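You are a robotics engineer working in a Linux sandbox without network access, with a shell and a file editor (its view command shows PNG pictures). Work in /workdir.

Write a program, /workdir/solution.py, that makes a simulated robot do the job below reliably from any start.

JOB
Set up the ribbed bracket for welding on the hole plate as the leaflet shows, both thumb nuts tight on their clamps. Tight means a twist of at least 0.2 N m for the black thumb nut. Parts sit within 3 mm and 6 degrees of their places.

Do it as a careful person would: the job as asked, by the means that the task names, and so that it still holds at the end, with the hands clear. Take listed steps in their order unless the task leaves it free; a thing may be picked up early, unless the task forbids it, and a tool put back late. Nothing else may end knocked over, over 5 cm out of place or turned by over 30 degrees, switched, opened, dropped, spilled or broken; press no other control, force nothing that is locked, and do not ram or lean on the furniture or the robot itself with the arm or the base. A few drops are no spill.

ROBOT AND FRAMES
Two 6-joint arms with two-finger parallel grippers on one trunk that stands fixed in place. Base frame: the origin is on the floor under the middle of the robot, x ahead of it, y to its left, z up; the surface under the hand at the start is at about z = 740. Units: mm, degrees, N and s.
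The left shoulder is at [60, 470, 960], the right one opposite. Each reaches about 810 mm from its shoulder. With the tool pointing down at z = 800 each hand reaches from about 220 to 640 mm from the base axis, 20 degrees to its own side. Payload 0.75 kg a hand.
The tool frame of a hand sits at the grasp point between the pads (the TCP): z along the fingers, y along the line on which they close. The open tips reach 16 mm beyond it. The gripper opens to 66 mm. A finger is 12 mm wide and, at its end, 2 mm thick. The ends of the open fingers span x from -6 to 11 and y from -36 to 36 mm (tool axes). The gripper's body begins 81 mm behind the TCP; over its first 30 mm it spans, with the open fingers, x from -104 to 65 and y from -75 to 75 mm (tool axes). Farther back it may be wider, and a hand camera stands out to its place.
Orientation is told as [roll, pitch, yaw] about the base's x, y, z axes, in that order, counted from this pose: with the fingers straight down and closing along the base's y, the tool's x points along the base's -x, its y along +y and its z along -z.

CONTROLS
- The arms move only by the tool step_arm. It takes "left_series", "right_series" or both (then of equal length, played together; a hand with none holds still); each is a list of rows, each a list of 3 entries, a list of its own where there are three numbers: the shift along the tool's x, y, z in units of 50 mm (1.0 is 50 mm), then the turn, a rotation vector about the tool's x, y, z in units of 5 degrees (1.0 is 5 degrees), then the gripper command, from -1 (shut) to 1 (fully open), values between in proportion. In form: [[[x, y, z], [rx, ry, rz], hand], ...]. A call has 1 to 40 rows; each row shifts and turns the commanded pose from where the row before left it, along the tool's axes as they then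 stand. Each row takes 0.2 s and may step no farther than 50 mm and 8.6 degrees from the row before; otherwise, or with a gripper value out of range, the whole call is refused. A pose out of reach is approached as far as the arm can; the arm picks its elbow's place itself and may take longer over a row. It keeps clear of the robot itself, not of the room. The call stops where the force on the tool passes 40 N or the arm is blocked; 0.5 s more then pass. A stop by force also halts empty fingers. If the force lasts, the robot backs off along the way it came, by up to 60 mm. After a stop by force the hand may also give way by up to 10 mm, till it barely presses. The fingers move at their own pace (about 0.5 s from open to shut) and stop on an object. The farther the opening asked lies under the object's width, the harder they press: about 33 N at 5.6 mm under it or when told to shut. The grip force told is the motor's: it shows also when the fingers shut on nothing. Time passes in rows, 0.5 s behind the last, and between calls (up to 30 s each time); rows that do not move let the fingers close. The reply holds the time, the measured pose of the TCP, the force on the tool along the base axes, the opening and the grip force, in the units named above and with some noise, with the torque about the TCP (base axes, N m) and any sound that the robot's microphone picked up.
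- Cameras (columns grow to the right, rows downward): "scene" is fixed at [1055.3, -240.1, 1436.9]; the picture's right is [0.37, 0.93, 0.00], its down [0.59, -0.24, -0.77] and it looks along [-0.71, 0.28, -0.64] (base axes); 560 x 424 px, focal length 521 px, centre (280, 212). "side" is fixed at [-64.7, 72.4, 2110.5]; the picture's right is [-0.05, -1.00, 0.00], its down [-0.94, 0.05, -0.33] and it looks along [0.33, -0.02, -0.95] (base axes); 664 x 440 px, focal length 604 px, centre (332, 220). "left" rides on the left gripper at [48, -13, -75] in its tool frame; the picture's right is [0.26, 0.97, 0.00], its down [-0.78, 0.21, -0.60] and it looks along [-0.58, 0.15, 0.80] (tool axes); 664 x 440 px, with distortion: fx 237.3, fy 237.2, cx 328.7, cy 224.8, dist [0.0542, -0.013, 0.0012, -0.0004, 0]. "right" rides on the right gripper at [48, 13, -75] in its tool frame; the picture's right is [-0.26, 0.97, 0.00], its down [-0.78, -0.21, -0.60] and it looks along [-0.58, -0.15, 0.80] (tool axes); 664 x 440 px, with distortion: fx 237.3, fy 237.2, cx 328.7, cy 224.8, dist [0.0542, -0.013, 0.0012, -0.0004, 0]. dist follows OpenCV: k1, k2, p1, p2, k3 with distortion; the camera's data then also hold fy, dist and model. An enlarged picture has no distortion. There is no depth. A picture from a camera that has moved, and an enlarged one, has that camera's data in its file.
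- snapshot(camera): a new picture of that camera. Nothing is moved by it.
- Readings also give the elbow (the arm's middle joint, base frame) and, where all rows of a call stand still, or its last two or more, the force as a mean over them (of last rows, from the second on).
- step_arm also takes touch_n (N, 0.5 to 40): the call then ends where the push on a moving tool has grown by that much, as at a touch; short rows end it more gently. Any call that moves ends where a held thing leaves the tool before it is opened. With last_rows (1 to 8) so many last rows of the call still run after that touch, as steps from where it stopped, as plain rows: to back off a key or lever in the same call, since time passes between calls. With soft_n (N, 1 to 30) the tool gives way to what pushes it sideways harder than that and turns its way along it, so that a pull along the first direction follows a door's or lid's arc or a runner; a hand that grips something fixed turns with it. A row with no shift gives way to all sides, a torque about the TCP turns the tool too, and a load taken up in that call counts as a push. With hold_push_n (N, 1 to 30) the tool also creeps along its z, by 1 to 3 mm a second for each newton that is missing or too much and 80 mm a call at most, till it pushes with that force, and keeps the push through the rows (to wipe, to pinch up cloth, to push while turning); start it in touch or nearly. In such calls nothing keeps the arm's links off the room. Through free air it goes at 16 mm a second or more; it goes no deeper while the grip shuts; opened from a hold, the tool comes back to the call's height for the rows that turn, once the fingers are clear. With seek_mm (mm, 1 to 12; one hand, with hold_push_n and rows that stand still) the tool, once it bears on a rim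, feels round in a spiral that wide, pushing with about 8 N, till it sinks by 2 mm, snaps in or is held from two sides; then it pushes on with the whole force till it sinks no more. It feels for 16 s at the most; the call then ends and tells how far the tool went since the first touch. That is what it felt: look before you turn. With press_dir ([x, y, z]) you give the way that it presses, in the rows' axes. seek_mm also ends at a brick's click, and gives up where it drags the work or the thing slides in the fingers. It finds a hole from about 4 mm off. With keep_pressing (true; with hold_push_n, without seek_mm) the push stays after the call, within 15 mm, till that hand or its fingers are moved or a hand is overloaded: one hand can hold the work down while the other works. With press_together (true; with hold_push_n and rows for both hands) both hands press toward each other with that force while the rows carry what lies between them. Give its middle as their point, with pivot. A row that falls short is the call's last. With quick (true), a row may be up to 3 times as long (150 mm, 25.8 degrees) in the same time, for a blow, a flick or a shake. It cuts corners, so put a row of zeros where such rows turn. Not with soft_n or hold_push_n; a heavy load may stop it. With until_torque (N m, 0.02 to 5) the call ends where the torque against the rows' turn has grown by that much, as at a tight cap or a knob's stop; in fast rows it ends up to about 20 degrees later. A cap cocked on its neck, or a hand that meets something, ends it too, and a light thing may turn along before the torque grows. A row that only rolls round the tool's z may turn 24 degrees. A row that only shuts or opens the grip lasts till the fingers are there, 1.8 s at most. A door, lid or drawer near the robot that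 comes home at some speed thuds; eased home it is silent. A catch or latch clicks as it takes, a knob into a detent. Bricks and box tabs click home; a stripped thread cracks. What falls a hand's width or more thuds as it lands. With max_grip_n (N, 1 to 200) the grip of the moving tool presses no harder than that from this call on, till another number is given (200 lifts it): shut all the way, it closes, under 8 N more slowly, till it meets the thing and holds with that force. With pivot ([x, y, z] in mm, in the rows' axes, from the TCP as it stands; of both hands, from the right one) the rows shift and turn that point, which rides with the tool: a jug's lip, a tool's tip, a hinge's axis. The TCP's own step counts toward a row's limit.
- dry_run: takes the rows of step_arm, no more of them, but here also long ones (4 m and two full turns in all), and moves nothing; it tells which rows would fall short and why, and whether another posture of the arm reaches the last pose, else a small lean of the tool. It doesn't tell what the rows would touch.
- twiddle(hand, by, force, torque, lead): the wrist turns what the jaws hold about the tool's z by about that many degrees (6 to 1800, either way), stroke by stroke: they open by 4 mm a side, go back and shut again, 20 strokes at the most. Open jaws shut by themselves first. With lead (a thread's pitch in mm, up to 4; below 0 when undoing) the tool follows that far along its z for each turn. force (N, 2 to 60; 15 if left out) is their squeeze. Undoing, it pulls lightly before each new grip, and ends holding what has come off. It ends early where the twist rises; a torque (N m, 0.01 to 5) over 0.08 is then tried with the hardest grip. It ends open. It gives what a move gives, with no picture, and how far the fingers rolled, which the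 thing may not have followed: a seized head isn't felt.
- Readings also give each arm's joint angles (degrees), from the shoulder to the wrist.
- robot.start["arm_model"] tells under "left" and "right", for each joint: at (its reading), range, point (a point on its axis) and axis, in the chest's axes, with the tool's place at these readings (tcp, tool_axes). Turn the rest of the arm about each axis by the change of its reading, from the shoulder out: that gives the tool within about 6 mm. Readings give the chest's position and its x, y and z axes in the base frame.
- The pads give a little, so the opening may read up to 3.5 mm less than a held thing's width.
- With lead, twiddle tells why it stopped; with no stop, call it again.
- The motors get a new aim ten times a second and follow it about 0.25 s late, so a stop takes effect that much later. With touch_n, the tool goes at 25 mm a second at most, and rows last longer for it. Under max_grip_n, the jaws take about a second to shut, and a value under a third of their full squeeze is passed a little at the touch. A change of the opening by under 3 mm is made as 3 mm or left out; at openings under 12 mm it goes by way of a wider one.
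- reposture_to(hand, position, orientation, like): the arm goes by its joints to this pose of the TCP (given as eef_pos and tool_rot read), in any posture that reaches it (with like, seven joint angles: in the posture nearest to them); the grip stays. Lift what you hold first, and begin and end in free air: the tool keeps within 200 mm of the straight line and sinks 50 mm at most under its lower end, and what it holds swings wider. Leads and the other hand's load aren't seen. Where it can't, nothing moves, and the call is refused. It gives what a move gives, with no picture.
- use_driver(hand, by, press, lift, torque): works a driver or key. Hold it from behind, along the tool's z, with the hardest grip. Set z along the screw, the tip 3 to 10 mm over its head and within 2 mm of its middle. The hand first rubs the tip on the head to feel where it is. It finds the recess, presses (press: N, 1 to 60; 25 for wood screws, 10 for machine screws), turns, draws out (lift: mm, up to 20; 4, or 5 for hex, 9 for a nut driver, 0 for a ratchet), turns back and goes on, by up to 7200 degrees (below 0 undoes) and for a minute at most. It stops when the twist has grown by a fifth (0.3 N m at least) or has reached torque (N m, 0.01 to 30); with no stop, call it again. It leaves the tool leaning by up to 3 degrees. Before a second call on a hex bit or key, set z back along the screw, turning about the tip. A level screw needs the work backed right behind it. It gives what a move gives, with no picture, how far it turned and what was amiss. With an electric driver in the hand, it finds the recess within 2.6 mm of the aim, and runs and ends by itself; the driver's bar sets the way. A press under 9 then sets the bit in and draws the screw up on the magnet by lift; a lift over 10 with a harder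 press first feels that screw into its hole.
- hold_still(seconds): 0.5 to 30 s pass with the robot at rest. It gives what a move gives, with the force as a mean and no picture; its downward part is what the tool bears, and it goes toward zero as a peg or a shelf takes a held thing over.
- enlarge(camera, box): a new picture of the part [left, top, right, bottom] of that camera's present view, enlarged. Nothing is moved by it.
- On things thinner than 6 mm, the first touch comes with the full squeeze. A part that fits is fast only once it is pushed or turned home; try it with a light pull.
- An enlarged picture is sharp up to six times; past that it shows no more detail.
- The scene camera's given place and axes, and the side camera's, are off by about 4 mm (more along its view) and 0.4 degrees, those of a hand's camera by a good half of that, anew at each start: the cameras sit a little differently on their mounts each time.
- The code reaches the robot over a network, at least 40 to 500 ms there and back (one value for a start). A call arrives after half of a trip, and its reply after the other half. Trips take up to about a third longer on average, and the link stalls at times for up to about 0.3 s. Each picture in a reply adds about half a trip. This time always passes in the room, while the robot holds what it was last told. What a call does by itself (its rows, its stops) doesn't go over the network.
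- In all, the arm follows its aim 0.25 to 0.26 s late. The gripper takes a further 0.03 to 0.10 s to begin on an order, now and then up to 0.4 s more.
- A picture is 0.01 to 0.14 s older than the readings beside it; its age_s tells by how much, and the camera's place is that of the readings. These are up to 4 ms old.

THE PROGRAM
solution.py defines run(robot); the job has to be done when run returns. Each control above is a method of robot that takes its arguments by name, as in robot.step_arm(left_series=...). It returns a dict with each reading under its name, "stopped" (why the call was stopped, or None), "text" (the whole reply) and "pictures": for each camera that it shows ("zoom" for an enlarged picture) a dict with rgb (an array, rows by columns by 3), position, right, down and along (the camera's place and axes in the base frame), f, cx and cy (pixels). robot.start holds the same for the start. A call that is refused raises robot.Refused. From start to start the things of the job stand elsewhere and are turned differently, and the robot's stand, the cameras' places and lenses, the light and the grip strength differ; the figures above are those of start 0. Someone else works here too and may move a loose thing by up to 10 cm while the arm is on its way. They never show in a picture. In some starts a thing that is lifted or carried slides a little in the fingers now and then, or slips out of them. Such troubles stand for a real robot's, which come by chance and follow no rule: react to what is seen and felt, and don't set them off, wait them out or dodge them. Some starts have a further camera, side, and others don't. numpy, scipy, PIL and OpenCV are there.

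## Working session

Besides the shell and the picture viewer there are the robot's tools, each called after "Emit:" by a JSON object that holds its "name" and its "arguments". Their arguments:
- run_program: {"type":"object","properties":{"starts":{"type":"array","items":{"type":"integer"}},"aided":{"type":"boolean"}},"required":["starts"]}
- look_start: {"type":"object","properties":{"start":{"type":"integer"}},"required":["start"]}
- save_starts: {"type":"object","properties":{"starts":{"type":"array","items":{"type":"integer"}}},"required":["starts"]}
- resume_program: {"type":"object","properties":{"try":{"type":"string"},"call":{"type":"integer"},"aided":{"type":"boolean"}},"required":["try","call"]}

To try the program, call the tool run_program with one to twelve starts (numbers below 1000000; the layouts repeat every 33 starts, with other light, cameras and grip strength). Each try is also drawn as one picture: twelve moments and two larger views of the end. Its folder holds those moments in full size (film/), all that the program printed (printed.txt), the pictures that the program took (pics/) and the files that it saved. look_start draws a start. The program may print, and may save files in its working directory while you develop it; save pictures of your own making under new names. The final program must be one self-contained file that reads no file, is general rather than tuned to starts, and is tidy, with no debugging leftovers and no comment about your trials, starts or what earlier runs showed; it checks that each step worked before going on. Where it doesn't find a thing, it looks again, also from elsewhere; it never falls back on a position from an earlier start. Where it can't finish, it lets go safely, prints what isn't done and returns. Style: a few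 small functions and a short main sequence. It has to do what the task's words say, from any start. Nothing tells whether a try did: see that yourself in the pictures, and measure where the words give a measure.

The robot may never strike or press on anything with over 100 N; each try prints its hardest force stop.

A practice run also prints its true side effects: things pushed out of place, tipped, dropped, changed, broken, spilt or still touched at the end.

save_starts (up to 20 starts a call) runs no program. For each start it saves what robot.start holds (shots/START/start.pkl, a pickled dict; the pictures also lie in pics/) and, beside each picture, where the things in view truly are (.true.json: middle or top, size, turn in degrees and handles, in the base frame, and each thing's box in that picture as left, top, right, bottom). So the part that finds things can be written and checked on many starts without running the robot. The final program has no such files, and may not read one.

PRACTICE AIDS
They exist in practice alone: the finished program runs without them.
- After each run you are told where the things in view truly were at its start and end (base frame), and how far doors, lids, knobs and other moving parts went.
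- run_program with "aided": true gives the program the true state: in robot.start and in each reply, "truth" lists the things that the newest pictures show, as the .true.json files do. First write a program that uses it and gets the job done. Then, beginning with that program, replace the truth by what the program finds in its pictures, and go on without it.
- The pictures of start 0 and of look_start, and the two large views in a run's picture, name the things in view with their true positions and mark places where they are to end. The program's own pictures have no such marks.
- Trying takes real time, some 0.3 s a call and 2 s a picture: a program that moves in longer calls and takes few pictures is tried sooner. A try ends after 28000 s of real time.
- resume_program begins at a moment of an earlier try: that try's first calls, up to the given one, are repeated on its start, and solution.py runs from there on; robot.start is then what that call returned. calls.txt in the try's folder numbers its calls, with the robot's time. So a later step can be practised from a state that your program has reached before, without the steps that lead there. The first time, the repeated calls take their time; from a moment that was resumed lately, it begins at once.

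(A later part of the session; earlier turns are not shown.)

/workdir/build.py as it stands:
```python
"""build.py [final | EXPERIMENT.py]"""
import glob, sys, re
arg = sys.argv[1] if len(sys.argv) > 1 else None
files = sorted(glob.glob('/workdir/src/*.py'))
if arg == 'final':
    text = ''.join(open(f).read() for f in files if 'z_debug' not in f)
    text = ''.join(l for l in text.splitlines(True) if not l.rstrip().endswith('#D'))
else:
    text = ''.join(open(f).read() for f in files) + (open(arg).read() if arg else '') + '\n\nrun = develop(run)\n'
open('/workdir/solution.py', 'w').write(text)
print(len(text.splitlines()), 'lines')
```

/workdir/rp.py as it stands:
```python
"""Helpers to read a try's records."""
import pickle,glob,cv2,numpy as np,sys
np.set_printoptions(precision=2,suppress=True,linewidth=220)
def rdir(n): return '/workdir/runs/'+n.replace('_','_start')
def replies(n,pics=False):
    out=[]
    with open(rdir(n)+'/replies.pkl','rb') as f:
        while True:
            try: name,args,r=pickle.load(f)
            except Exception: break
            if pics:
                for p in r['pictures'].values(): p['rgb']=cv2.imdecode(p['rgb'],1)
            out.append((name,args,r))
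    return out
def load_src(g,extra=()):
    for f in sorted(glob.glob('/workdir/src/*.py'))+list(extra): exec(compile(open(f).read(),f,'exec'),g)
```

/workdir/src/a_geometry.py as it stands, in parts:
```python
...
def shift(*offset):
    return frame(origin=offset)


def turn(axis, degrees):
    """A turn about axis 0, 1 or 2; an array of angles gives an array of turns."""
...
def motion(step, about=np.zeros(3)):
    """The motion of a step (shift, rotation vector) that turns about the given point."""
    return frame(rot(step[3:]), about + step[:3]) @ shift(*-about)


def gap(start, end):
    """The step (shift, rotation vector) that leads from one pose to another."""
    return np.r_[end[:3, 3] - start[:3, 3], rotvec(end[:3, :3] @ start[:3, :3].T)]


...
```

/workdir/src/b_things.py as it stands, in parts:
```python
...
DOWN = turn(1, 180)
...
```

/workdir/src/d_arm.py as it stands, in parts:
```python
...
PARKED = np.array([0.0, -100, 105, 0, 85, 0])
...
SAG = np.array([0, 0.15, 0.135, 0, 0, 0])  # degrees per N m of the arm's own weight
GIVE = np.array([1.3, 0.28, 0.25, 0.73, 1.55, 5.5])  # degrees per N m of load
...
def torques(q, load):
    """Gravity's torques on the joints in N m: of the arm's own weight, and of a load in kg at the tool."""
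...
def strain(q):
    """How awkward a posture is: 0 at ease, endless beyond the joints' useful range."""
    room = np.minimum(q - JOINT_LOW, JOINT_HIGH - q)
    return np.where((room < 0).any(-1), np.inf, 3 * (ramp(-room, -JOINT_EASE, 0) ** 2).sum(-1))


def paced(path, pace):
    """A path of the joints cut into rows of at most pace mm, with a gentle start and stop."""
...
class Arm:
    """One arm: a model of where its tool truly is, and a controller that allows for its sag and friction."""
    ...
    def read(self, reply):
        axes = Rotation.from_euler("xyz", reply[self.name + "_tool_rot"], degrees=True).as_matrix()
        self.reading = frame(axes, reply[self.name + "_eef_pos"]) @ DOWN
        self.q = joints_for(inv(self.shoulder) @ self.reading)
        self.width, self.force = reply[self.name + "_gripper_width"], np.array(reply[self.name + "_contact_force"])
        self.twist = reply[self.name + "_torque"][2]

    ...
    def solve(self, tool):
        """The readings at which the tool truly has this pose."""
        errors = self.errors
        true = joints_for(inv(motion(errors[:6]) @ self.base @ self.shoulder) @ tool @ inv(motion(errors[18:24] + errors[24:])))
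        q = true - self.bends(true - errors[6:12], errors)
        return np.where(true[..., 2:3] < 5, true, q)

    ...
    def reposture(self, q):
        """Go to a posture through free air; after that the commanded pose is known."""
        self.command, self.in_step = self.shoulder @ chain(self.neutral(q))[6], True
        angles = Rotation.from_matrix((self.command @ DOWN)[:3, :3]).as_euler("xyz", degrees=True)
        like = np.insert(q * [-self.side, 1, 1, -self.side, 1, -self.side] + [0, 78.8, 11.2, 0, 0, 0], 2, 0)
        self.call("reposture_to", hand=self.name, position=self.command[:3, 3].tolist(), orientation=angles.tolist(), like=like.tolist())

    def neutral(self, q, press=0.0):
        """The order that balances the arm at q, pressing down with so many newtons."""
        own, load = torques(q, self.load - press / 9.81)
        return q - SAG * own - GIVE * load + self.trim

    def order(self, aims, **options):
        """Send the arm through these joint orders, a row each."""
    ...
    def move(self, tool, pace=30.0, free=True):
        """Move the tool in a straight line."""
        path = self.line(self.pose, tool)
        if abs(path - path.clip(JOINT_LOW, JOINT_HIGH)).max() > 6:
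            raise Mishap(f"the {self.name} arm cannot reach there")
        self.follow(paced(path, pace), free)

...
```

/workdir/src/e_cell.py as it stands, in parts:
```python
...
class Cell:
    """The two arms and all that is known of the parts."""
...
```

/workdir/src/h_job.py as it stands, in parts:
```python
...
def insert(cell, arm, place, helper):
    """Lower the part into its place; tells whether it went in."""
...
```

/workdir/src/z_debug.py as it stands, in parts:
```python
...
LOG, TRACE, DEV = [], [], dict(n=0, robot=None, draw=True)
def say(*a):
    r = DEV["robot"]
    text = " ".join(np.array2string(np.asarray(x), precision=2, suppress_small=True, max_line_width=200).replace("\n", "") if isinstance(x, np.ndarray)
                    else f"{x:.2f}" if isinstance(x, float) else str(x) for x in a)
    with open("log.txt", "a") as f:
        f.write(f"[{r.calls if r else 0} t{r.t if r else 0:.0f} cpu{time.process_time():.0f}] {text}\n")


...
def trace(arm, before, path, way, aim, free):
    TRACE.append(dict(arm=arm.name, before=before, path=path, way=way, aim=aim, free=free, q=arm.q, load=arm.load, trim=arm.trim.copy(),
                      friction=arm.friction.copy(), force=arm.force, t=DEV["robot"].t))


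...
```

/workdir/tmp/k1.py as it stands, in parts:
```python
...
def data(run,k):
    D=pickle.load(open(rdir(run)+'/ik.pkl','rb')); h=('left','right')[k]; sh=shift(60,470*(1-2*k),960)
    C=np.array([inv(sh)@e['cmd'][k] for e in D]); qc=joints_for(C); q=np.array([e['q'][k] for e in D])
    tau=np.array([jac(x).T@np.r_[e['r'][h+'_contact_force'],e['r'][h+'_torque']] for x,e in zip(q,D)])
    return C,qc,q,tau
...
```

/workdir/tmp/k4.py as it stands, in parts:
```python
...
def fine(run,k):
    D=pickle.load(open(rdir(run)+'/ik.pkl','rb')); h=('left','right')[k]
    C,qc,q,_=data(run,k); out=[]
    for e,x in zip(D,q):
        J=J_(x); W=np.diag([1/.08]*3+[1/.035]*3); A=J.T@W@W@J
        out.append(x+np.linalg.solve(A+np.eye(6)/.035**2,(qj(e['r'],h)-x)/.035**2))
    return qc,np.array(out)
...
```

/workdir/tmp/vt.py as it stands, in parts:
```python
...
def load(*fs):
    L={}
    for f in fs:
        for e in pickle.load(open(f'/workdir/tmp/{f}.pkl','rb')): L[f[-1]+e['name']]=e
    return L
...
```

View /workdir/tmp/a.png

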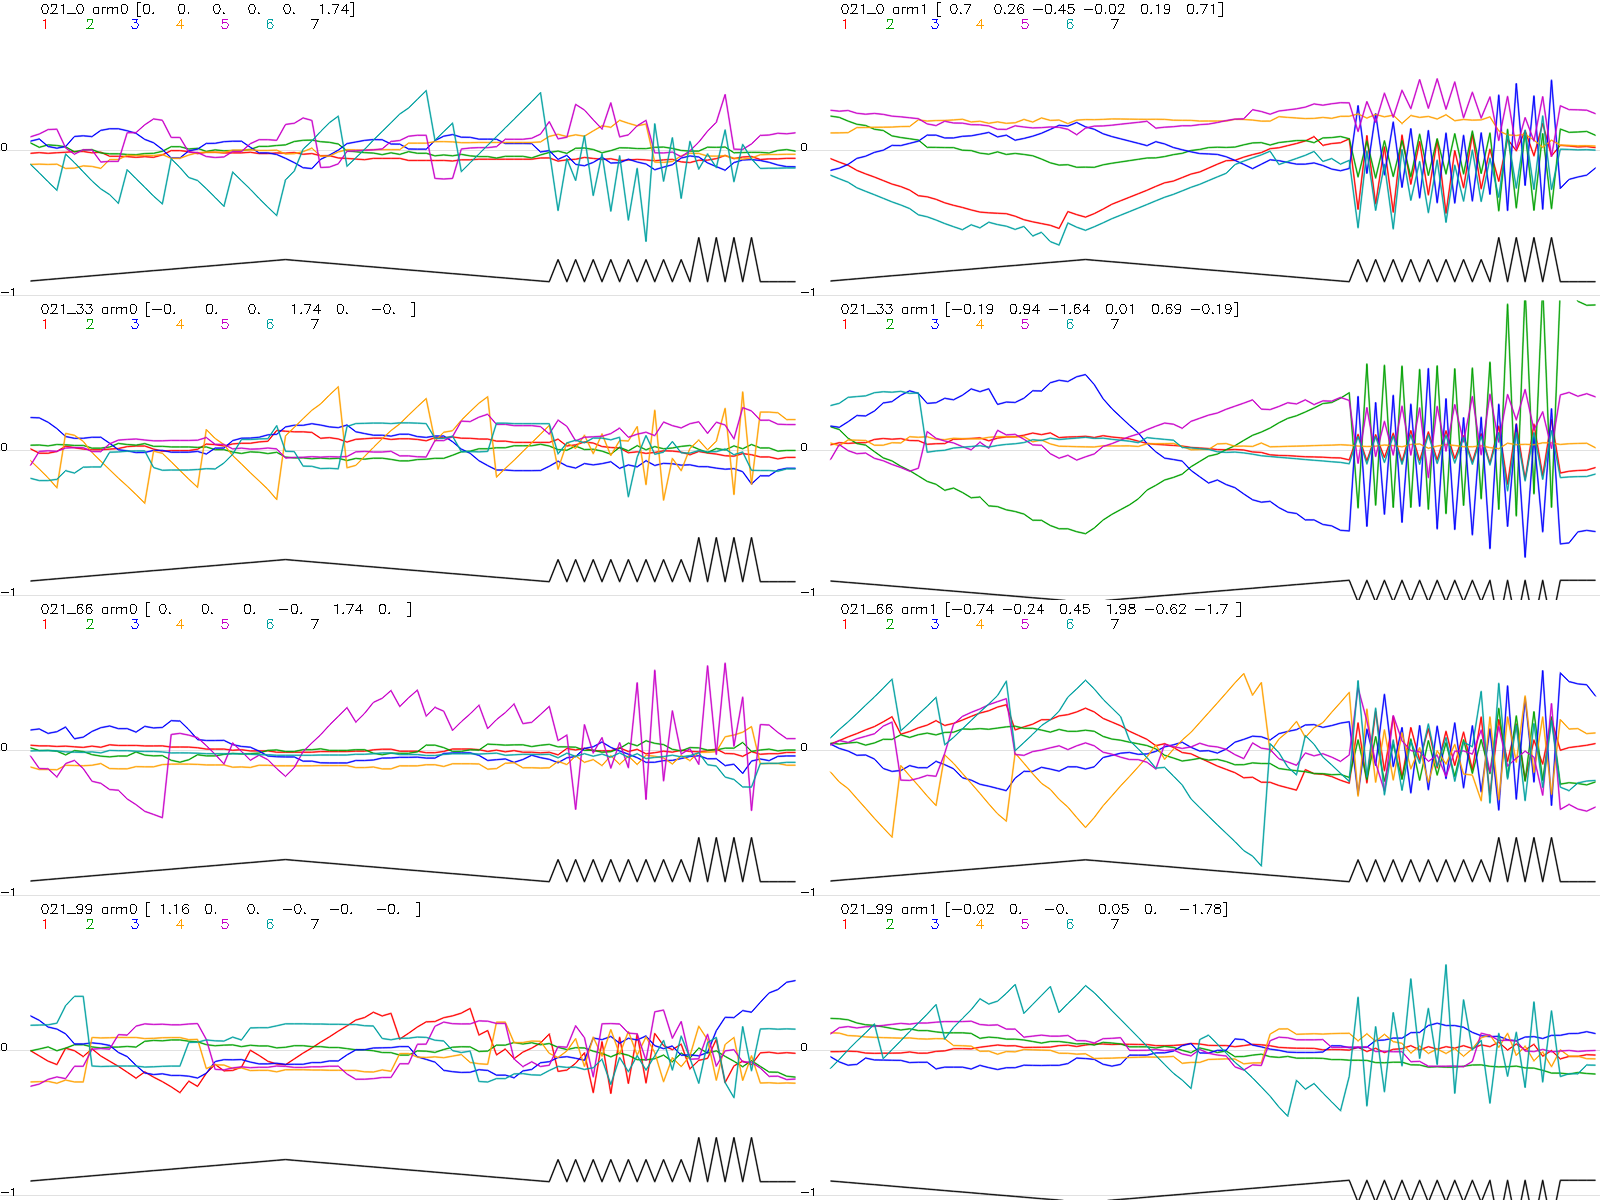

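```bash
cd /workdir && export OMP_NUM_THREADS=1; cat > tmp/k7.py <<'EOF'
import sys; sys.path.insert(0,'/workdir/tmp')
exec(open('/workdir/tmp/k4.py').read().split("SETS=")[0])
f=lambda a:' '.join('%5.2f'%x for x in a)
r,k=sys.argv[1],int(sys.argv[2]); h=('left','right')[k]
D=pickle.load(open(rdir(r)+'/ik.pkl','rb')); qc,q=fine(r,k); _,_,_,tau=data(r,k)
for i,e in enumerate(D):
    if i in range(int(sys.argv[3]),int(sys.argv[4])): print('%2d'%e['x'],'| q',f(q[i]-qc[0]),'| tau',f(tau[i]),'| F',e['r'][h+'_contact_force'],e['r'][h+'_torque'])
print(D[5]['r']['text'])
EOF
python3 tmp/k7.py 021_0 0 0 88
```

```text
 1 | q -0.02  0.93  0.36 -0.10  0.09 -0.10 | tau  0.07  0.84  1.04  0.00  0.26  0.00 | F [-2.0, 1.1, -1.7] [-0.11, -0.17, 0.0]
 2 | q -0.02  0.90  0.37 -0.09  0.11 -0.09 | tau -0.29  0.97  1.56 -0.12  0.65  0.01 | F [-3.6, 1.0, -1.4] [-0.06, -0.07, -0.01]
 3 | q -0.02  0.92  0.32 -0.10  0.14 -0.10 | tau  0.02  0.34  1.18 -0.06  0.61 -0.04 | F [-3.3, 1.5, -0.1] [-0.08, -0.09, 0.04]
 4 | q -0.02  0.92  0.31 -0.09  0.15 -0.09 | tau -0.38  0.22  0.54 -0.16  0.22 -0.01 | F [-1.8, -0.1, -0.3] [-0.05, -0.08, 0.01]
 5 | q -0.01  0.91  0.32 -0.12  0.02  0.21 | tau -0.09 -1.08 -2.47 -0.11 -1.09 -0.03 | F [6.2, -3.2, 1.3] [0.08, 0.3, 0.03]
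 6 | q -0.01  0.87  0.39 -0.12 -0.03  0.22 | tau  0.11 -0.87 -2.39 -0.08 -1.16 -0.07 | F [6.4, -2.9, 0.7] [0.05, 0.25, 0.07]
 7 | q -0.01  0.88  0.39 -0.11  0.01  0.21 | tau  0.26 -0.59 -1.72 -0.02 -0.77 -0.08 | F [5.0, -1.9, 0.6] [0.08, 0.29, 0.08]
 8 | q -0.02  0.89  0.39 -0.11  0.00  0.21 | tau  0.09 -0.27  0.12 -0.02  0.22 -0.04 | F [-0.8, 0.5, 0.9] [-0.01, 0.04, 0.04]
 9 | q -0.01  0.86  0.43 -0.12 -0.08  0.21 | tau -0.49 -0.32 -1.20 -0.21 -0.57  0.01 | F [3.1, -2.6, 0.2] [0.06, 0.21, -0.01]
10 | q -0.04  0.86  0.44 -0.06 -0.08  0.24 | tau -0.12 -0.35 -1.26 -0.11 -0.60 -0.03 | F [3.5, -2.0, 0.2] [0.04, 0.2, 0.03]
11 | q -0.04  0.86  0.44 -0.06 -0.08  0.24 | tau  0.06  0.34  0.48 -0.03  0.24 -0.01 | F [-0.8, 0.5, -0.4] [-0.03, 0.07, 0.01]
12 | q -0.04  0.85  0.43 -0.03  0.12  0.53 | tau  0.12  0.92  1.62 -0.00  0.56 -0.03 | F [-3.8, 2.0, -1.6] [-0.15, -0.26, 0.03]
13 | q -0.05  0.85  0.41 -0.03  0.12  0.53 | tau  0.11  0.80  1.35 -0.01  0.46 -0.01 | F [-3.1, 1.7, -1.4] [-0.15, -0.2, 0.01]
14 | q -0.04  0.86  0.37 -0.03  0.18  0.53 | tau -0.28  0.24  1.23 -0.15  0.60 -0.02 | F [-4.1, 1.2, 0.0] [-0.13, -0.21, 0.02]
15 | q -0.05  0.86  0.34 -0.03  0.22  0.53 | tau  0.13  0.97  2.42  0.02  1.12 -0.01 | F [-6.2, 3.2, -1.0] [-0.14, -0.24, 0.01]
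16 | q -0.03  0.88  0.30 -0.03  0.21  0.53 | tau -0.26  0.62  1.93 -0.16  0.91 -0.01 | F [-5.7, 2.0, -0.5] [-0.18, -0.24, 0.01]
17 | q -0.00  0.91  0.24 -0.05  0.09  0.90 | tau -0.06 -0.48 -0.61 -0.09 -0.03 -0.04 | F [1.4, -0.9, 1.3] [0.1, 0.29, 0.04]
18 | q -0.00  0.91  0.24 -0.05  0.09  0.90 | tau  0.02 -0.22 -0.88 -0.11 -0.46 -0.08 | F [2.5, -1.3, 0.0] [-0.01, 0.12, 0.08]
19 | q -0.01  0.89  0.29 -0.03 -0.01  0.89 | tau  0.05 -0.66 -1.31 -0.08 -0.44 -0.06 | F [3.4, -1.6, 1.2] [0.08, 0.31, 0.06]
20 | q -0.02  0.90  0.30 -0.02 -0.01  0.93 | tau -0.16 -0.76 -1.39 -0.13 -0.49 -0.05 | F [3.2, -2.0, 1.3] [0.08, 0.25, 0.05]
21 | q -0.01  0.87  0.34 -0.01 -0.04  0.94 | tau -0.27 -0.38 -0.79 -0.18 -0.22 -0.03 | F [1.9, -1.6, 0.8] [0.05, 0.26, 0.03]
22 | q -0.01  0.88  0.34 -0.01 -0.05  0.94 | tau -0.19 -0.37 -0.88 -0.15 -0.32 -0.05 | F [2.2, -1.6, 0.6] [0.05, 0.21, 0.05]
23 | q -0.02  0.88  0.35 -0.01 -0.04  0.93 | tau -0.31 -0.59 -0.96 -0.19 -0.27 -0.05 | F [2.0, -1.8, 1.2] [0.07, 0.24, 0.05]
24 | q -0.02  0.88  0.35  0.00 -0.01  1.23 | tau -0.35  0.75  1.53 -0.21  0.57 -0.07 | F [-4.3, 1.0, -1.2] [-0.14, -0.26, 0.07]
25 | q -0.02  0.88  0.35  0.00 -0.01  1.23 | tau  0.12  0.50  1.53 -0.01  0.72 -0.02 | F [-4.2, 2.2, -0.4] [-0.13, -0.19, 0.02]
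26 | q -0.01  0.89  0.31  0.00  0.05  1.23 | tau  0.27  0.40  1.16  0.03  0.48 -0.04 | F [-3.1, 2.0, -0.5] [-0.14, -0.21, 0.04]
27 | q -0.02  0.91  0.27  0.00  0.07  1.23 | tau  0.10  0.37  1.22  0.02  0.53  0.01 | F [-3.5, 1.9, -0.4] [-0.14, -0.23, -0.01]
28 | q -0.02  0.91  0.27  0.00  0.07  1.23 | tau -0.02 -0.11  0.68 -0.09  0.37 -0.05 | F [-2.7, 1.1, 0.5] [-0.13, -0.17, 0.05]
29 | q -0.02  0.92  0.26  0.00  0.07  1.23 | tau -0.20  0.03  0.64 -0.09  0.29 -0.03 | F [-2.5, 0.6, 0.1] [-0.08, -0.2, 0.03]
30 | q -0.02  0.92  0.24 -0.02  0.18  1.54 | tau  0.36  0.59  1.56  0.04  0.64 -0.08 | F [-4.1, 2.6, -0.8] [-0.17, -0.28, 0.08]
29 | q -0.01  0.94  0.21 -0.02  0.19  1.54 | tau  0.20  0.05  1.25  0.03  0.69 -0.04 | F [-4.1, 2.3, 0.5] [-0.12, -0.22, 0.04]
28 | q -0.03  0.95  0.17 -0.01  0.22  1.63 | tau -0.19  0.01  0.85 -0.12  0.40 -0.03 | F [-3.3, 1.0, 0.2] [-0.14, -0.25, 0.03]
27 | q -0.02  0.95  0.17  0.02  0.21  1.63 | tau  0.24 -0.07  0.54  0.03  0.23 -0.05 | F [-2.0, 1.4, 0.2] [-0.12, -0.22, 0.05]
26 | q -0.04  0.94  0.23 -0.04 -0.12  1.63 | tau -0.01 -1.26 -2.85 -0.08 -1.30 -0.00 | F [7.2, -3.4, 1.4] [0.05, 0.3, 0.0]
25 | q -0.04  0.94  0.26 -0.04 -0.11  1.63 | tau  0.11 -1.31 -2.31 -0.02 -0.90 -0.00 | F [5.5, -2.3, 2.0] [0.06, 0.29, 0.0]
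24 | q -0.05  0.93  0.29 -0.01 -0.09  1.62 | tau  0.13 -0.41 -1.81 -0.03 -0.92 -0.02 | F [5.5, -2.3, 0.0] [0.05, 0.27, 0.02]
23 | q -0.06  0.88  0.34  0.01 -0.01  1.21 | tau -0.17  0.20 -0.43 -0.14 -0.61 -0.03 | F [1.1, -1.0, -1.5] [-0.19, -0.27, 0.03]
22 | q -0.06  0.87  0.35  0.00 -0.00  1.21 | tau  0.13  0.64 -0.00 -0.00 -0.44 -0.04 | F [0.9, -0.2, -2.2] [-0.13, -0.23, 0.04]
21 | q -0.06  0.87  0.36  0.00  0.00  1.21 | tau  0.17  0.06 -0.04  0.05 -0.21  0.01 | F [0.1, 0.4, -0.6] [-0.12, -0.19, -0.01]
20 | q -0.05  0.86  0.37  0.01  0.00  1.21 | tau  0.05  0.18 -0.36 -0.04 -0.48 -0.02 | F [1.2, -0.5, -1.2] [-0.13, -0.18, 0.02]
19 | q -0.05  0.85  0.37  0.01  0.01  1.21 | tau  0.35  0.29  0.33  0.09 -0.08 -0.01 | F [-0.6, 1.1, -1.0] [-0.16, -0.24, 0.01]
18 | q -0.05  0.86  0.34  0.01  0.06  1.21 | tau  0.17 -0.20 -0.12 -0.01 -0.17 -0.04 | F [-0.2, 0.4, 0.0] [-0.14, -0.2, 0.04]
17 | q -0.05  0.85  0.33  0.01  0.07  1.21 | tau -0.04  0.36  0.51 -0.06  0.07 -0.00 | F [-1.3, 0.5, -0.9] [-0.13, -0.17, 0.0]
16 | q -0.07  0.87  0.30  0.05  0.10  1.19 | tau -0.22  0.37  0.46 -0.10  0.02  0.01 | F [-1.3, 0.1, -1.0] [-0.12, -0.19, -0.01]
15 | q -0.07  0.86  0.30  0.05  0.10  1.19 | tau -0.13 -0.24 -0.27 -0.05 -0.21  0.03 | F [0.1, -0.3, 0.1] [-0.1, -0.14, -0.03]
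14 | q -0.07  0.86  0.30  0.05  0.10  1.19 | tau  0.11  0.13  0.14  0.03  0.05 -0.01 | F [-0.1, 0.3, -0.2] [0.0, 0.01, 0.01]
13 | q -0.07  0.84  0.36  0.06 -0.19  0.79 | tau -0.01 -0.83 -2.44 -0.08 -1.15 -0.02 | F [6.7, -3.2, 0.7] [0.08, 0.33, 0.02]
12 | q -0.07  0.85  0.39  0.06 -0.20  0.79 | tau -0.23 -0.85 -2.32 -0.20 -1.12 -0.02 | F [6.0, -3.4, 0.7] [0.01, 0.28, 0.02]
11 | q -0.07  0.84  0.40  0.06 -0.19  0.79 | tau  0.00 -0.18 -0.80 -0.06 -0.52  0.01 | F [2.2, -1.0, -0.3] [-0.09, 0.0, -0.01]
10 | q -0.06  0.85  0.38  0.05  0.01  0.39 | tau  0.38  0.43  1.15  0.08  0.39 -0.01 | F [-3.0, 2.3, -0.8] [-0.21, -0.29, 0.01]
 9 | q -0.06  0.84  0.38  0.05  0.02  0.39 | tau  0.38  0.35  1.03  0.11  0.37  0.01 | F [-2.7, 2.2, -0.6] [-0.17, -0.26, -0.01]
 8 | q -0.06  0.84  0.37  0.06  0.02  0.40 | tau -0.02  0.12 -0.02 -0.03 -0.20  0.02 | F [0.0, 0.0, -0.7] [-0.13, -0.16, -0.02]
 7 | q -0.06  0.84  0.37  0.06  0.02  0.40 | tau -0.04  0.32  0.18 -0.01 -0.15  0.02 | F [-0.3, 0.1, -1.1] [-0.1, -0.19, -0.02]
 6 | q -0.06  0.83  0.37  0.06  0.03  0.40 | tau -0.16  0.29  0.11 -0.09 -0.16 -0.00 | F [-0.2, -0.3, -1.0] [-0.1, -0.14, 0.0]
 5 | q -0.06  0.84  0.34  0.06  0.08  0.40 | tau  0.15  0.38  0.14  0.02 -0.17  0.01 | F [0.2, 0.3, -1.2] [-0.12, -0.12, -0.01]
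 4 | q -0.06  0.84  0.34  0.06  0.08  0.40 | tau -0.09  0.33 -0.14 -0.06 -0.31 -0.00 | F [0.8, -0.6, -1.2] [-0.07, -0.09, 0.0]
 3 | q -0.06  0.84  0.34  0.06  0.08  0.40 | tau -0.19  0.15 -0.00 -0.06 -0.14  0.02 | F [0.0, -0.4, -0.6] [-0.05, -0.09, -0.02]
 2 | q -0.06  0.83  0.34  0.06  0.08  0.40 | tau -0.22  0.72  2.01 -0.11  1.08 -0.00 | F [-5.4, 2.0, -0.3] [-0.06, -0.05, 0.0]
 1 | q -0.05  0.85  0.28  0.06  0.11  0.40 | tau  0.07  0.51  1.50  0.00  0.80 -0.00 | F [-3.9, 2.0, -0.2] [-0.06, -0.06, 0.0]
 0 | q -0.05  0.87  0.29  0.10  0.20 -0.06 | tau  0.31  0.84  3.42  0.04  1.82 -0.01 | F [-9.6, 5.2, 0.1] [-0.22, -0.29, 0.01]
30 | q -0.07  0.88  0.23  0.11  0.08  1.33 | tau -0.21 -0.42 -0.54 -0.19 -0.01 -0.07 | F [1.1, -1.2, 1.2] [0.08, 0.29, 0.07]
 0 | q -0.06  0.86  0.26  0.10  0.09 -0.12 | tau  0.20 -0.12  0.90 -0.04  0.45 -0.03 | F [-3.4, 2.0, 0.5] [-0.24, -0.26, 0.03]
30 | q -0.06  0.90  0.20  0.11  0.32  1.53 | tau  0.37  0.21 -0.53  0.06 -0.26 -0.04 | F [2.8, -0.5, -0.5] [0.07, 0.29, 0.04]
 0 | q -0.05  0.90  0.19  0.10  0.28  0.04 | tau  0.09 -0.18 -0.62 -0.10 -0.15 -0.06 | F [2.1, -0.9, 0.5] [0.04, 0.32, 0.06]
30 | q -0.06  0.89  0.21  0.14  0.21  1.43 | tau -0.04 -0.30 -0.45 -0.08 -0.01 -0.02 | F [1.2, -0.7, 0.9] [0.06, 0.27, 0.02]
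 0 | q -0.06  0.87  0.24  0.17  0.15 -0.08 | tau  0.17 -0.12 -0.55 -0.03 -0.12 -0.01 | F [2.1, -0.6, 0.4] [0.04, 0.32, 0.01]
30 | q -0.06  0.88  0.20  0.16  0.33  1.32 | tau  0.03  0.76  1.84 -0.03  0.77 -0.02 | F [-4.9, 2.3, -1.0] [-0.15, -0.27, 0.02]
 0 | q -0.07  0.90  0.21  0.21  0.09 -0.10 | tau  0.17 -0.96 -2.63 -0.05 -1.23 -0.06 | F [7.2, -3.1, 0.9] [0.07, 0.34, 0.06]
30 | q -0.07  0.90  0.23  0.19  0.11  1.26 | tau -0.24  0.84  1.70 -0.16  0.62 -0.03 | F [-4.6, 1.5, -1.4] [-0.19, -0.29, 0.03]
 0 | q -0.06  0.89  0.21  0.17  0.17 -0.18 | tau -0.03  0.13  1.25 -0.04  0.62  0.01 | F [-4.2, 1.9, 0.2] [-0.16, -0.26, -0.01]
30 | q -0.07  0.89  0.20  0.18  0.21  1.11 | tau  0.10  0.18  1.43 -0.04  0.72 -0.04 | F [-4.6, 2.3, 0.2] [-0.17, -0.26, 0.04]
 0 | q -0.07  0.90  0.16 -0.08 -0.02  0.12 | tau  0.14 -1.06 -2.75 -0.03 -1.30 -0.03 | F [7.4, -3.2, 1.0] [0.08, 0.31, 0.03]
30 | q -0.06  0.90  0.18 -0.08 -0.02  1.53 | tau -0.27 -0.66 -0.96 -0.14 -0.58 -0.02 | F [1.3, -1.3, 0.5] [-0.12, -0.2, 0.02]
 0 | q -0.06  0.90  0.19 -0.08 -0.01  0.03 | tau  0.06 -0.22 -0.50 -0.04 -0.40  0.01 | F [1.0, -0.3, -0.2] [-0.15, -0.14, -0.01]
30 | q -0.08  0.88  0.24 -0.04 -0.04  1.41 | tau  0.25 -0.33 -0.61  0.04 -0.43 -0.04 | F [1.3, -0.1, 0.0] [-0.1, -0.16, 0.04]
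 0 | q -0.08  0.88  0.25 -0.02 -0.00  0.00 | tau -0.28 -0.03 -0.19 -0.19 -0.24 -0.05 | F [0.0, -0.8, -0.4] [-0.12, -0.14, 0.05]
60 | q -0.07  0.88  0.25 -0.02  0.06  3.41 | tau  0.18  0.20  1.30  0.06  0.60 -0.02 | F [-4.1, 2.3, 0.0] [-0.13, -0.31, 0.02]
 0 | q -0.07  0.90  0.21 -0.04  0.13 -0.08 | tau -0.09  0.51  1.62 -0.15  0.73 -0.05 | F [-4.8, 1.9, -0.5] [-0.2, -0.24, 0.05]
60 | q -0.06  0.90  0.18 -0.04  0.19  3.42 | tau  0.02  0.30  1.32 -0.05  0.60 -0.03 | F [-4.1, 1.9, -0.2] [-0.16, -0.26, 0.03]
 0 | q -0.03  0.90  0.15 -0.04  0.39  0.08 | tau -0.22  1.13  1.76 -0.23  0.56 -0.07 | F [-4.3, 1.3, -2.1] [-0.23, -0.26, 0.07]
60 | q -0.06  0.87  0.21 -0.05  0.01  3.32 | tau  0.07 -0.21 -1.38 -0.07 -0.72 -0.05 | F [4.4, -2.0, -0.2] [0.05, 0.25, 0.05]
 0 | q -0.04  0.87  0.23 -0.06  0.01 -0.02 | tau  0.12 -0.29 -1.03 -0.06 -0.72 -0.03 | F [2.6, -1.0, -0.4] [-0.15, -0.11, 0.03]
60 | q -0.04  0.87  0.23 -0.05  0.05  3.48 | tau -0.30 -0.47 -0.84 -0.10 -0.53  0.01 | F [1.3, -1.3, 0.2] [-0.07, -0.17, -0.01]
 0 | q -0.06  0.87  0.22 -0.03  0.10 -0.18 | tau  0.49  0.53  1.61  0.11  0.69 -0.02 | F [-4.2, 3.1, -0.6] [-0.2, -0.27, 0.02]
 0 | q -0.06  0.86  0.21 -0.03  0.11 -0.18 | tau -0.12  0.17  1.33 -0.10  0.67  0.01 | F [-4.4, 1.8, 0.2] [-0.18, -0.22, -0.01]
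 0 | q -0.06  0.88  0.19 -0.03  0.12 -0.18 | tau -0.15  0.32  1.35 -0.17  0.62 -0.06 | F [-4.3, 1.5, -0.2] [-0.18, -0.23, 0.06]
 0 | q -0.05  0.89  0.18 -0.03  0.11 -0.18 | tau -0.36  0.32  1.07 -0.19  0.44  0.01 | F [-3.5, 0.8, -0.4] [-0.18, -0.2, -0.01]
 0 | q -0.05  0.88  0.18 -0.03  0.12 -0.18 | tau -0.25  0.22  1.11 -0.08  0.55  0.05 | F [-3.6, 1.2, 0.0] [-0.12, -0.17, -0.05]
t: 17.8
left_eef_pos: [473.9, 276.5, 845.9]
left_tool_rot: [0.0, -0.3, -45.2]
left_contact_force: [6.4, -2.9, 0.7]
left_mean force: [6.73, -2.83, 0.1]
left_torque: [0.05, 0.25, 0.07]
left_gripper_width: 65.9
left_finger_force: 0.0
left_joint angles: [25.0, 28.6, 0.0, 91.2, 0.1, 60.0, -20.3]
left_elbow: [238.0, 387.1, 1195.1]
right_eef_pos: [501.2, -351.6, 845.0]
right_tool_rot: [0.2, 0.0, 45.0]
right_contact_force: [1.8, 0.9, -0.6]
right_mean force: [2.59, 0.49, -0.96]
right_torque: [-0.07, -0.02, 0.04]
right_gripper_width: 65.9
right_finger_force: 0.0
right_joint angles: [15.0, 28.9, 0.0, 91.0, 0.1, 60.3, -30.2]
right_elbow: [250.1, -418.8, 1194.0]
left joints allow a turn about the tool's z of: [150.0, -190.0]
right joints allow a turn about the tool's z of: [200.0, -140.0]
chest position: [0.0, -0.1, 960.0]
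chest axes: [[1.0, 0.0, 0.0], [0.0, 1.0, 0.0], [0.0, 0.0, 1.0]]
```

```bash
cd /workdir && export OMP_NUM_THREADS=1; cat > tmp/t2.py <<'EOF'
import sys; sys.path.insert(0,'/workdir')
from rp import *
load_src(globals())
for run in sys.argv[1:]:
  T=pickle.load(open(rdir(run)+'/trace.pkl','rb'))
  for name in ('left','right'):
    R=[e for e in T if e['arm']==name and e['free']]
    print(run,name,len(R))
    for j in range(6):
        X=[];Y=[];S=[]
        for e in R:
            own,load=torques(e['q'],e['load'])
            moved=abs(e['q'][j]-e['before'][j])
            if abs(e['way'][j])>.9 and moved>.12:
                X.append([1,np.sign(e['way'][j]),np.sign(e['way'][j])*abs(own[j]+load[j]),own[j],load[j]]); Y.append(e['aim'][j]+SAG[j]*own[j]+GIVE[j]*load[j]-e['q'][j]); S.append(moved)
        X,Y,S=map(np.array,(X,Y,S)); out=''
        for cols in ([0,1],[0,1,2],[0,1,3,4],[0,1,2,3,4]):
            A=X[:,cols]; c=np.linalg.solve(A.T@A+1e-2*np.eye(len(cols)),A.T@Y); r=Y-A@c
            out+=' | %s %.3f'%(np.round(c,2),r.std())
        print(j,len(Y),out,'small %.3f big %.3f'%(r[S<.6].std(),r[S>=.6].std()))
EOF
python3 tmp/t2.py 019_0 2>&1 | grep -v Warn
```

```text
019_0 left 26
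0 20  | [0.01 0.05] 0.100 | [0.01 0.05 0.  ] 0.100 | [0.01 0.05 0.   0.  ] 0.100 | [0.01 0.05 0.   0.   0.  ] 0.100 small 0.000 big 0.102
1 21  | [0.1  0.67] 0.241 | [-0.03 -0.03  0.12] 0.160 | [ 0.41  0.72 -0.05  0.03] 0.228 | [-0.2  -0.21  0.15  0.03 -0.84] 0.136 small 0.000 big 0.139
2 25  | [-0.05  0.4 ] 0.225 | [-0.05  0.45 -0.02] 0.225 | [ 0.76  0.38 -0.28  1.65] 0.154 | [ 0.81  0.21  0.05 -0.29  1.64] 0.153 small 0.153 big 0.153
3 22  | [-0.02  0.26] 0.248 | [-0.02  0.1   1.17] 0.182 | [-0.    0.12 -1.12 -0.12] 0.179 | [-0.01  0.12  0.28 -0.87 -0.12] 0.180 small 0.089 big 0.189
4 25  | [0.08 0.12] 0.131 | [ 0.08  0.12 -0.01] 0.131 | [ 0.08  0.11 -0.09  0.02] 0.131 | [ 0.08  0.12 -0.05 -0.11  0.02] 0.131 small 0.109 big 0.133
5 24  | [0.05 0.04] 0.237 | [0.05 0.04 0.  ] 0.237 | [ 0.05  0.04  0.   -0.  ] 0.237 | [ 0.05  0.04  0.    0.   -0.  ] 0.237 small 0.095 big 0.261
019_0 right 67
0 27  | [0.   0.11] 0.137 | [0.   0.11 0.  ] 0.137 | [0.   0.11 0.   0.  ] 0.137 | [0.   0.11 0.   0.   0.  ] 0.137 small 0.120 big 0.141
1 38  | [0.24 0.91] 0.273 | [0.18 0.36 0.07] 0.215 | [ 0.42  0.95 -0.04  0.16] 0.233 | [-0.29  0.15  0.09  0.05  0.08] 0.155 small 0.109 big 0.165
2 53  | [-0.24  0.38] 0.263 | [-0.24  0.57 -0.04] 0.260 | [ 0.15  0.38 -0.1  -0.08] 0.251 | [ 0.09  0.5  -0.03 -0.08 -0.08] 0.250 small 0.246 big 0.253
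3 51  | [0.07 0.17] 0.182 | [ 0.08  0.26 -0.3 ] 0.174 | [ 0.04  0.12 -0.77  0.53] 0.153 | [ 0.05  0.21 -0.31 -0.77  0.51] 0.143 small 0.132 big 0.150
4 49  | [0.15 0.13] 0.248 | [ 0.15  0.16 -0.11] 0.247 | [0.   0.11 0.11 1.22] 0.195 | [ 0.    0.12 -0.03  0.12  1.22] 0.195 small 0.209 big 0.185
5 50  | [0.12 0.07] 0.215 | [0.12 0.07 0.  ] 0.215 | [0.12 0.07 0.   0.  ] 0.215 | [0.12 0.07 0.   0.   0.  ] 0.215 small 0.178 big 0.205
```

```bash
cd /workdir && cat > exp/land.py <<'EOF'

F0 = np.array([0.12, 0.15, 0.35, 0.15, 0.13, 0.05]); F1 = np.array([0, 0.09, 0.0, 0, 0, 0])


def follow(self, path, free=True):
    mode = DEV["mode"]
    scale = 0.02 if mode in (0,) else 0.1
    ways = np.tanh(np.diff(path, axis=0, prepend=[self.q]) / 0.02)
    total = path[-1] - self.q
    last = path[-1] - (path[-4] if len(path) > 3 else self.q)
    ways[-1] = np.tanh(last / 0.02)
    if mode != 0:
        ways *= np.tanh((abs(path - self.q).max(0) / 0.1) ** 3)
    friction = (F0 + F1 * abs(sum(torques(path, self.load)))) * self.k
    aims = self.neutral(path) + friction * ways
    before = self.q
    end = self.neutral(path[-1])
    if mode in (0, 2):
        self.order([*aims, aims[-1], aims[-1], end])
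    elif mode == 1:
        self.order([*aims, aims[-1]])
    elif mode == 3:
        w = np.where(abs(ways[-1]) > 0.1, np.sign(ways[-1]), 1)
        self.order([*aims, *(end + w * (friction[-1] + 0.25) * a for a in (1, 1, -0.9, -0.9, 0.8, 0.8, -0.65, -0.65, 0.5, 0.5, -0.3, 0.1, 0))])
    elif mode == 4:
        jig = np.array([0, 0, 0, 0, 0, 0.8])
        self.order([*aims, *(aims[-1] + jig * a for a in (1, -1, 1, -1, 0.5, 0))])
    miss = (path[-1] - self.q).clip(-0.5, 0.5)
    trace(self, before, path, ways[-1], aims[-1], free)
    TRACE[-1]["mode"] = mode
    self.trim += 0.1 * miss * abs(ways[-1])
    self.k = (self.k + 0.05 * miss * ways[-1] / friction[-1].clip(0.2)).clip(0.5, 1.8)


def run(robot):
    cell = Cell(robot)
    Arm.follow = follow
    seed = int(os.getcwd().split("start")[-1])
    rng = np.random.default_rng(seed)
    arm = cell.arms[seed % 2]
    for a in cell.arms:
        a.reposture(PARKED)
        a.k = np.ones(6)
    out = []
    DEV["mode"] = 1
    for i in range(8):
        while True:
            tool = shift(rng.uniform(-60, 20), rng.uniform(-120, 120), 120) @ turn(2, rng.uniform(0, 360)) @ turn(1, rng.uniform(0, 30)) @ turn(2, rng.uniform(0, 360)) @ DOWN
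            if strain(arm.solve(tool)) < 1.5 and strain(arm.solve(shift(0, 0, 30) @ tool)) < 1.5 and abs(arm.solve(tool)[5]) < 100: break
        arm.follow(paced(np.linspace(arm.q, arm.solve(shift(0, 0, 15) @ tool), 12), 40))
        for mode in rng.permutation(5):
            DEV["mode"] = 1
            arm.move(motion(np.r_[rng.normal(size=3) * 2, rng.normal(size=3) * .5], tool[:3, 3]) @ shift(0, 0, 15) @ tool, 20)
            DEV["mode"] = mode
            rec = []
            for h in (6, 6, 0):
                arm.move(shift(0, 0, h) @ tool, 8)
                rec.append(gap(shift(0, 0, h) @ tool, arm.pose))
            out.append((mode, rec))
        pickle.dump(out, open("land.pkl", "wb"))
    say(arm.trim, arm.k)
EOF
python3 build.py exp/land.py
```

```text
1766 lines
```

Emit:
{"name": "run_program", "arguments": {"starts": [0,33,66,99], "aided": true}}

```text
start 0: the program ran to its end; ended at 377 s after 170 calls; force stops 0; side effects: none; picture: runs/022_start0/film.png
truly, at the start (base frame, mm): copper backing plate middle [326.0, -276.0, 752.0], turned -93.0 degrees; bracket foot plate middle [429.0, -237.0, 752.0], turned -91.0 degrees; bracket top plate middle [527.0, -256.0, 753.0], turned -91.0 degrees; bracket web middle [420.0, 360.0, 775.0], turned -90.0 degrees; bracket rib middle [498.0, 426.0, 770.0], turned 0.0 degrees; bracket rib middle [498.0, 382.0, 770.0], turned 0.0 degrees; bracket rib middle [498.0, 338.0, 770.0], turned 0.0 degrees; bracket rib middle [498.0, 294.0, 770.0], turned 0.0 degrees; locating pin middle [228.0, 166.0, 766.0], turned -54.0 degrees; weld boss middle [338.0, 347.0, 750.0], turned -36.0 degrees; strap clamp middle [233.0, 288.0, 747.0], turned -76.0 degrees; locating pin middle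 [301.0, 48.0, 766.0], turned 130.0 degrees; weld boss middle [558.0, 50.0, 750.0], turned 126.0 degrees; strap clamp middle [270.0, 5.0, 747.0], turned 172.0 degrees; black thumb nut middle [363.0, 268.0, 748.0], turned -171.0 degrees; black thumb nut middle [298.0, -61.0, 748.0], turned -66.0 degrees
truly, at the end (base frame, mm): copper backing plate middle [326.0, -276.0, 752.0], turned -93.0 degrees; bracket foot plate middle [429.0, -237.0, 752.0], turned -91.0 degrees; bracket top plate middle [527.0, -256.0, 753.0], turned -91.0 degrees; bracket web middle [420.0, 360.0, 775.0], turned -90.0 degrees; bracket rib middle [498.0, 426.0, 770.0], turned 0.0 degrees; bracket rib middle [498.0, 382.0, 770.0], turned 0.0 degrees; bracket rib middle [498.0, 338.0, 770.0], turned 0.0 degrees; bracket rib middle [498.0, 294.0, 770.0], turned 0.0 degrees; locating pin middle [228.0, 166.0, 766.0], turned -54.0 degrees; weld boss middle [338.0, 347.0, 750.0], turned -36.0 degrees; strap clamp middle [233.0, 288.0, 747.0], turned -76.0 degrees; locating pin middle [301.0, 48.0, 766.0], turned 130.0 degrees; weld boss middle [558.0, 50.0, 750.0], turned 126.0 degrees; strap clamp middle [270.0, 5.0, 747.0], turned 172.0 degrees; black thumb nut middle [363.0, 268.0, 748.0], turned -171.0 degrees; black thumb nut middle [298.0, -61.0, 748.0], turned -66.0 degrees

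start 33: the program ran to its end; ended at 360 s after 170 calls; force stops 0; side effects: none; picture: runs/022_start33/film.png
truly, at the start (base frame, mm): copper backing plate middle [325.0, -277.0, 752.0], turned -93.0 degrees; bracket foot plate middle [429.0, -237.0, 752.0], turned -91.0 degrees; bracket top plate middle [527.0, -256.0, 753.0], turned -91.0 degrees; bracket web middle [420.0, 360.0, 775.0], turned -90.0 degrees; bracket rib middle [498.0, 426.0, 770.0], turned 0.0 degrees; bracket rib middle [498.0, 382.0, 770.0], turned 0.0 degrees; bracket rib middle [498.0, 338.0, 770.0], turned 0.0 degrees; bracket rib middle [498.0, 294.0, 770.0], turned 0.0 degrees; locating pin middle [228.0, 166.0, 766.0], turned -54.0 degrees; weld boss middle [338.0, 347.0, 750.0], turned -36.0 degrees; strap clamp middle [233.0, 288.0, 747.0], turned -76.0 degrees; locating pin middle [301.0, 48.0, 766.0], turned 130.0 degrees; weld boss middle [558.0, 49.0, 750.0], turned 126.0 degrees; strap clamp middle [270.0, 5.0, 747.0], turned 172.0 degrees; black thumb nut middle [363.0, 268.0, 748.0], turned -171.0 degrees; black thumb nut middle [298.0, -61.0, 748.0], turned -66.0 degrees
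truly, at the end (base frame, mm): copper backing plate middle [325.0, -277.0, 752.0], turned -93.0 degrees; bracket foot plate middle [429.0, -237.0, 752.0], turned -91.0 degrees; bracket top plate middle [527.0, -256.0, 753.0], turned -91.0 degrees; bracket web middle [420.0, 360.0, 775.0], turned -90.0 degrees; bracket rib middle [498.0, 426.0, 770.0], turned 0.0 degrees; bracket rib middle [498.0, 382.0, 770.0], turned 0.0 degrees; bracket rib middle [498.0, 338.0, 770.0], turned 0.0 degrees; bracket rib middle [498.0, 294.0, 770.0], turned 0.0 degrees; locating pin middle [228.0, 166.0, 766.0], turned -54.0 degrees; weld boss middle [338.0, 347.0, 750.0], turned -36.0 degrees; strap clamp middle [233.0, 288.0, 747.0], turned -76.0 degrees; locating pin middle [301.0, 48.0, 766.0], turned 130.0 degrees; weld boss middle [558.0, 49.0, 750.0], turned 126.0 degrees; strap clamp middle [270.0, 5.0, 747.0], turned 172.0 degrees; black thumb nut middle [363.0, 268.0, 748.0], turned -171.0 degrees; black thumb nut middle [298.0, -61.0, 748.0], turned -66.0 degrees

start 66: the program ran to its end; ended at 344 s after 170 calls; force stops 0; side effects: none; picture: runs/022_start66/film.png
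truly, at the start (base frame, mm): copper backing plate middle [325.0, -277.0, 752.0], turned -93.0 degrees; bracket foot plate middle [429.0, -237.0, 752.0], turned -91.0 degrees; bracket top plate middle [527.0, -256.0, 753.0], turned -91.0 degrees; bracket web middle [420.0, 360.0, 775.0], turned -90.0 degrees; bracket rib middle [498.0, 426.0, 770.0], turned 0.0 degrees; bracket rib middle [498.0, 382.0, 770.0], turned 0.0 degrees; bracket rib middle [498.0, 338.0, 770.0], turned 0.0 degrees; bracket rib middle [498.0, 294.0, 770.0], turned 0.0 degrees; locating pin middle [228.0, 166.0, 766.0], turned -54.0 degrees; weld boss middle [338.0, 347.0, 750.0], turned -36.0 degrees; strap clamp middle [233.0, 288.0, 747.0], turned -76.0 degrees; locating pin middle [301.0, 48.0, 766.0], turned 130.0 degrees; weld boss middle [558.0, 49.0, 750.0], turned 126.0 degrees; strap clamp middle [270.0, 5.0, 747.0], turned 172.0 degrees; black thumb nut middle [363.0, 268.0, 748.0], turned -171.0 degrees; black thumb nut middle [298.0, -61.0, 748.0], turned -66.0 degrees
truly, at the end (base frame, mm): copper backing plate middle [325.0, -277.0, 752.0], turned -93.0 degrees; bracket foot plate middle [429.0, -237.0, 752.0], turned -91.0 degrees; bracket top plate middle [527.0, -256.0, 753.0], turned -91.0 degrees; bracket web middle [420.0, 360.0, 775.0], turned -90.0 degrees; bracket rib middle [498.0, 426.0, 770.0], turned 0.0 degrees; bracket rib middle [498.0, 382.0, 770.0], turned 0.0 degrees; bracket rib middle [498.0, 338.0, 770.0], turned 0.0 degrees; bracket rib middle [498.0, 294.0, 770.0], turned 0.0 degrees; locating pin middle [228.0, 166.0, 766.0], turned -54.0 degrees; weld boss middle [338.0, 347.0, 750.0], turned -36.0 degrees; strap clamp middle [233.0, 288.0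, 747.0], turned -76.0 degrees; locating pin middle [301.0, 48.0, 766.0], turned 130.0 degrees; weld boss middle [558.0, 49.0, 750.0], turned 126.0 degrees; strap clamp middle [270.0, 5.0, 747.0], turned 172.0 degrees; black thumb nut middle [363.0, 268.0, 748.0], turned -171.0 degrees; black thumb nut middle [298.0, -61.0, 748.0], turned -66.0 degrees

start 99: the program ran to its end; ended at 357 s after 170 calls; force stops 0; side effects: none; picture: runs/022_start99/film.png
truly, at the start (base frame, mm): copper backing plate middle [325.0, -277.0, 752.0], turned -93.0 degrees; bracket foot plate middle [429.0, -237.0, 752.0], turned -91.0 degrees; bracket top plate middle [527.0, -256.0, 753.0], turned -91.0 degrees; bracket web middle [420.0, 360.0, 775.0], turned -90.0 degrees; bracket rib middle [498.0, 426.0, 770.0], turned 0.0 degrees; bracket rib middle [498.0, 382.0, 770.0], turned 0.0 degrees; bracket rib middle [498.0, 338.0, 770.0], turned 0.0 degrees; bracket rib middle [498.0, 294.0, 770.0], turned 0.0 degrees; locating pin middle [228.0, 166.0, 766.0], turned -54.0 degrees; weld boss middle [338.0, 347.0, 750.0], turned -36.0 degrees; strap clamp middle [233.0, 288.0, 747.0], turned -76.0 degrees; locating pin middle [301.0, 48.0, 766.0], turned 130.0 degrees; weld boss middle [558.0, 49.0, 750.0], turned 126.0 degrees; strap clamp middle [270.0, 5.0, 747.0], turned 172.0 degrees; black thumb nut middle [363.0, 268.0, 748.0], turned -171.0 degrees; black thumb nut middle [298.0, -61.0, 748.0], turned -66.0 degrees
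truly, at the end (base frame, mm): copper backing plate middle [325.0, -277.0, 752.0], turned -93.0 degrees; bracket foot plate middle [429.0, -237.0, 752.0], turned -91.0 degrees; bracket top plate middle [527.0, -256.0, 753.0], turned -91.0 degrees; bracket web middle [420.0, 360.0, 775.0], turned -90.0 degrees; bracket rib middle [498.0, 426.0, 770.0], turned 0.0 degrees; bracket rib middle [498.0, 382.0, 770.0], turned 0.0 degrees; bracket rib middle [498.0, 338.0, 770.0], turned 0.0 degrees; bracket rib middle [498.0, 294.0, 770.0], turned 0.0 degrees; locating pin middle [228.0, 166.0, 766.0], turned -54.0 degrees; weld boss middle [338.0, 347.0, 750.0], turned -36.0 degrees; strap clamp middle [233.0, 288.0, 747.0], turned -76.0 degrees; locating pin middle [301.0, 48.0, 766.0], turned 130.0 degrees; weld boss middle [558.0, 49.0, 750.0], turned 126.0 degrees; strap clamp middle [270.0, 5.0, 747.0], turned 172.0 degrees; black thumb nut middle [363.0, 268.0, 748.0], turned -171.0 degrees; black thumb nut middle [298.0, -61.0, 748.0], turned -66.0 degrees
```

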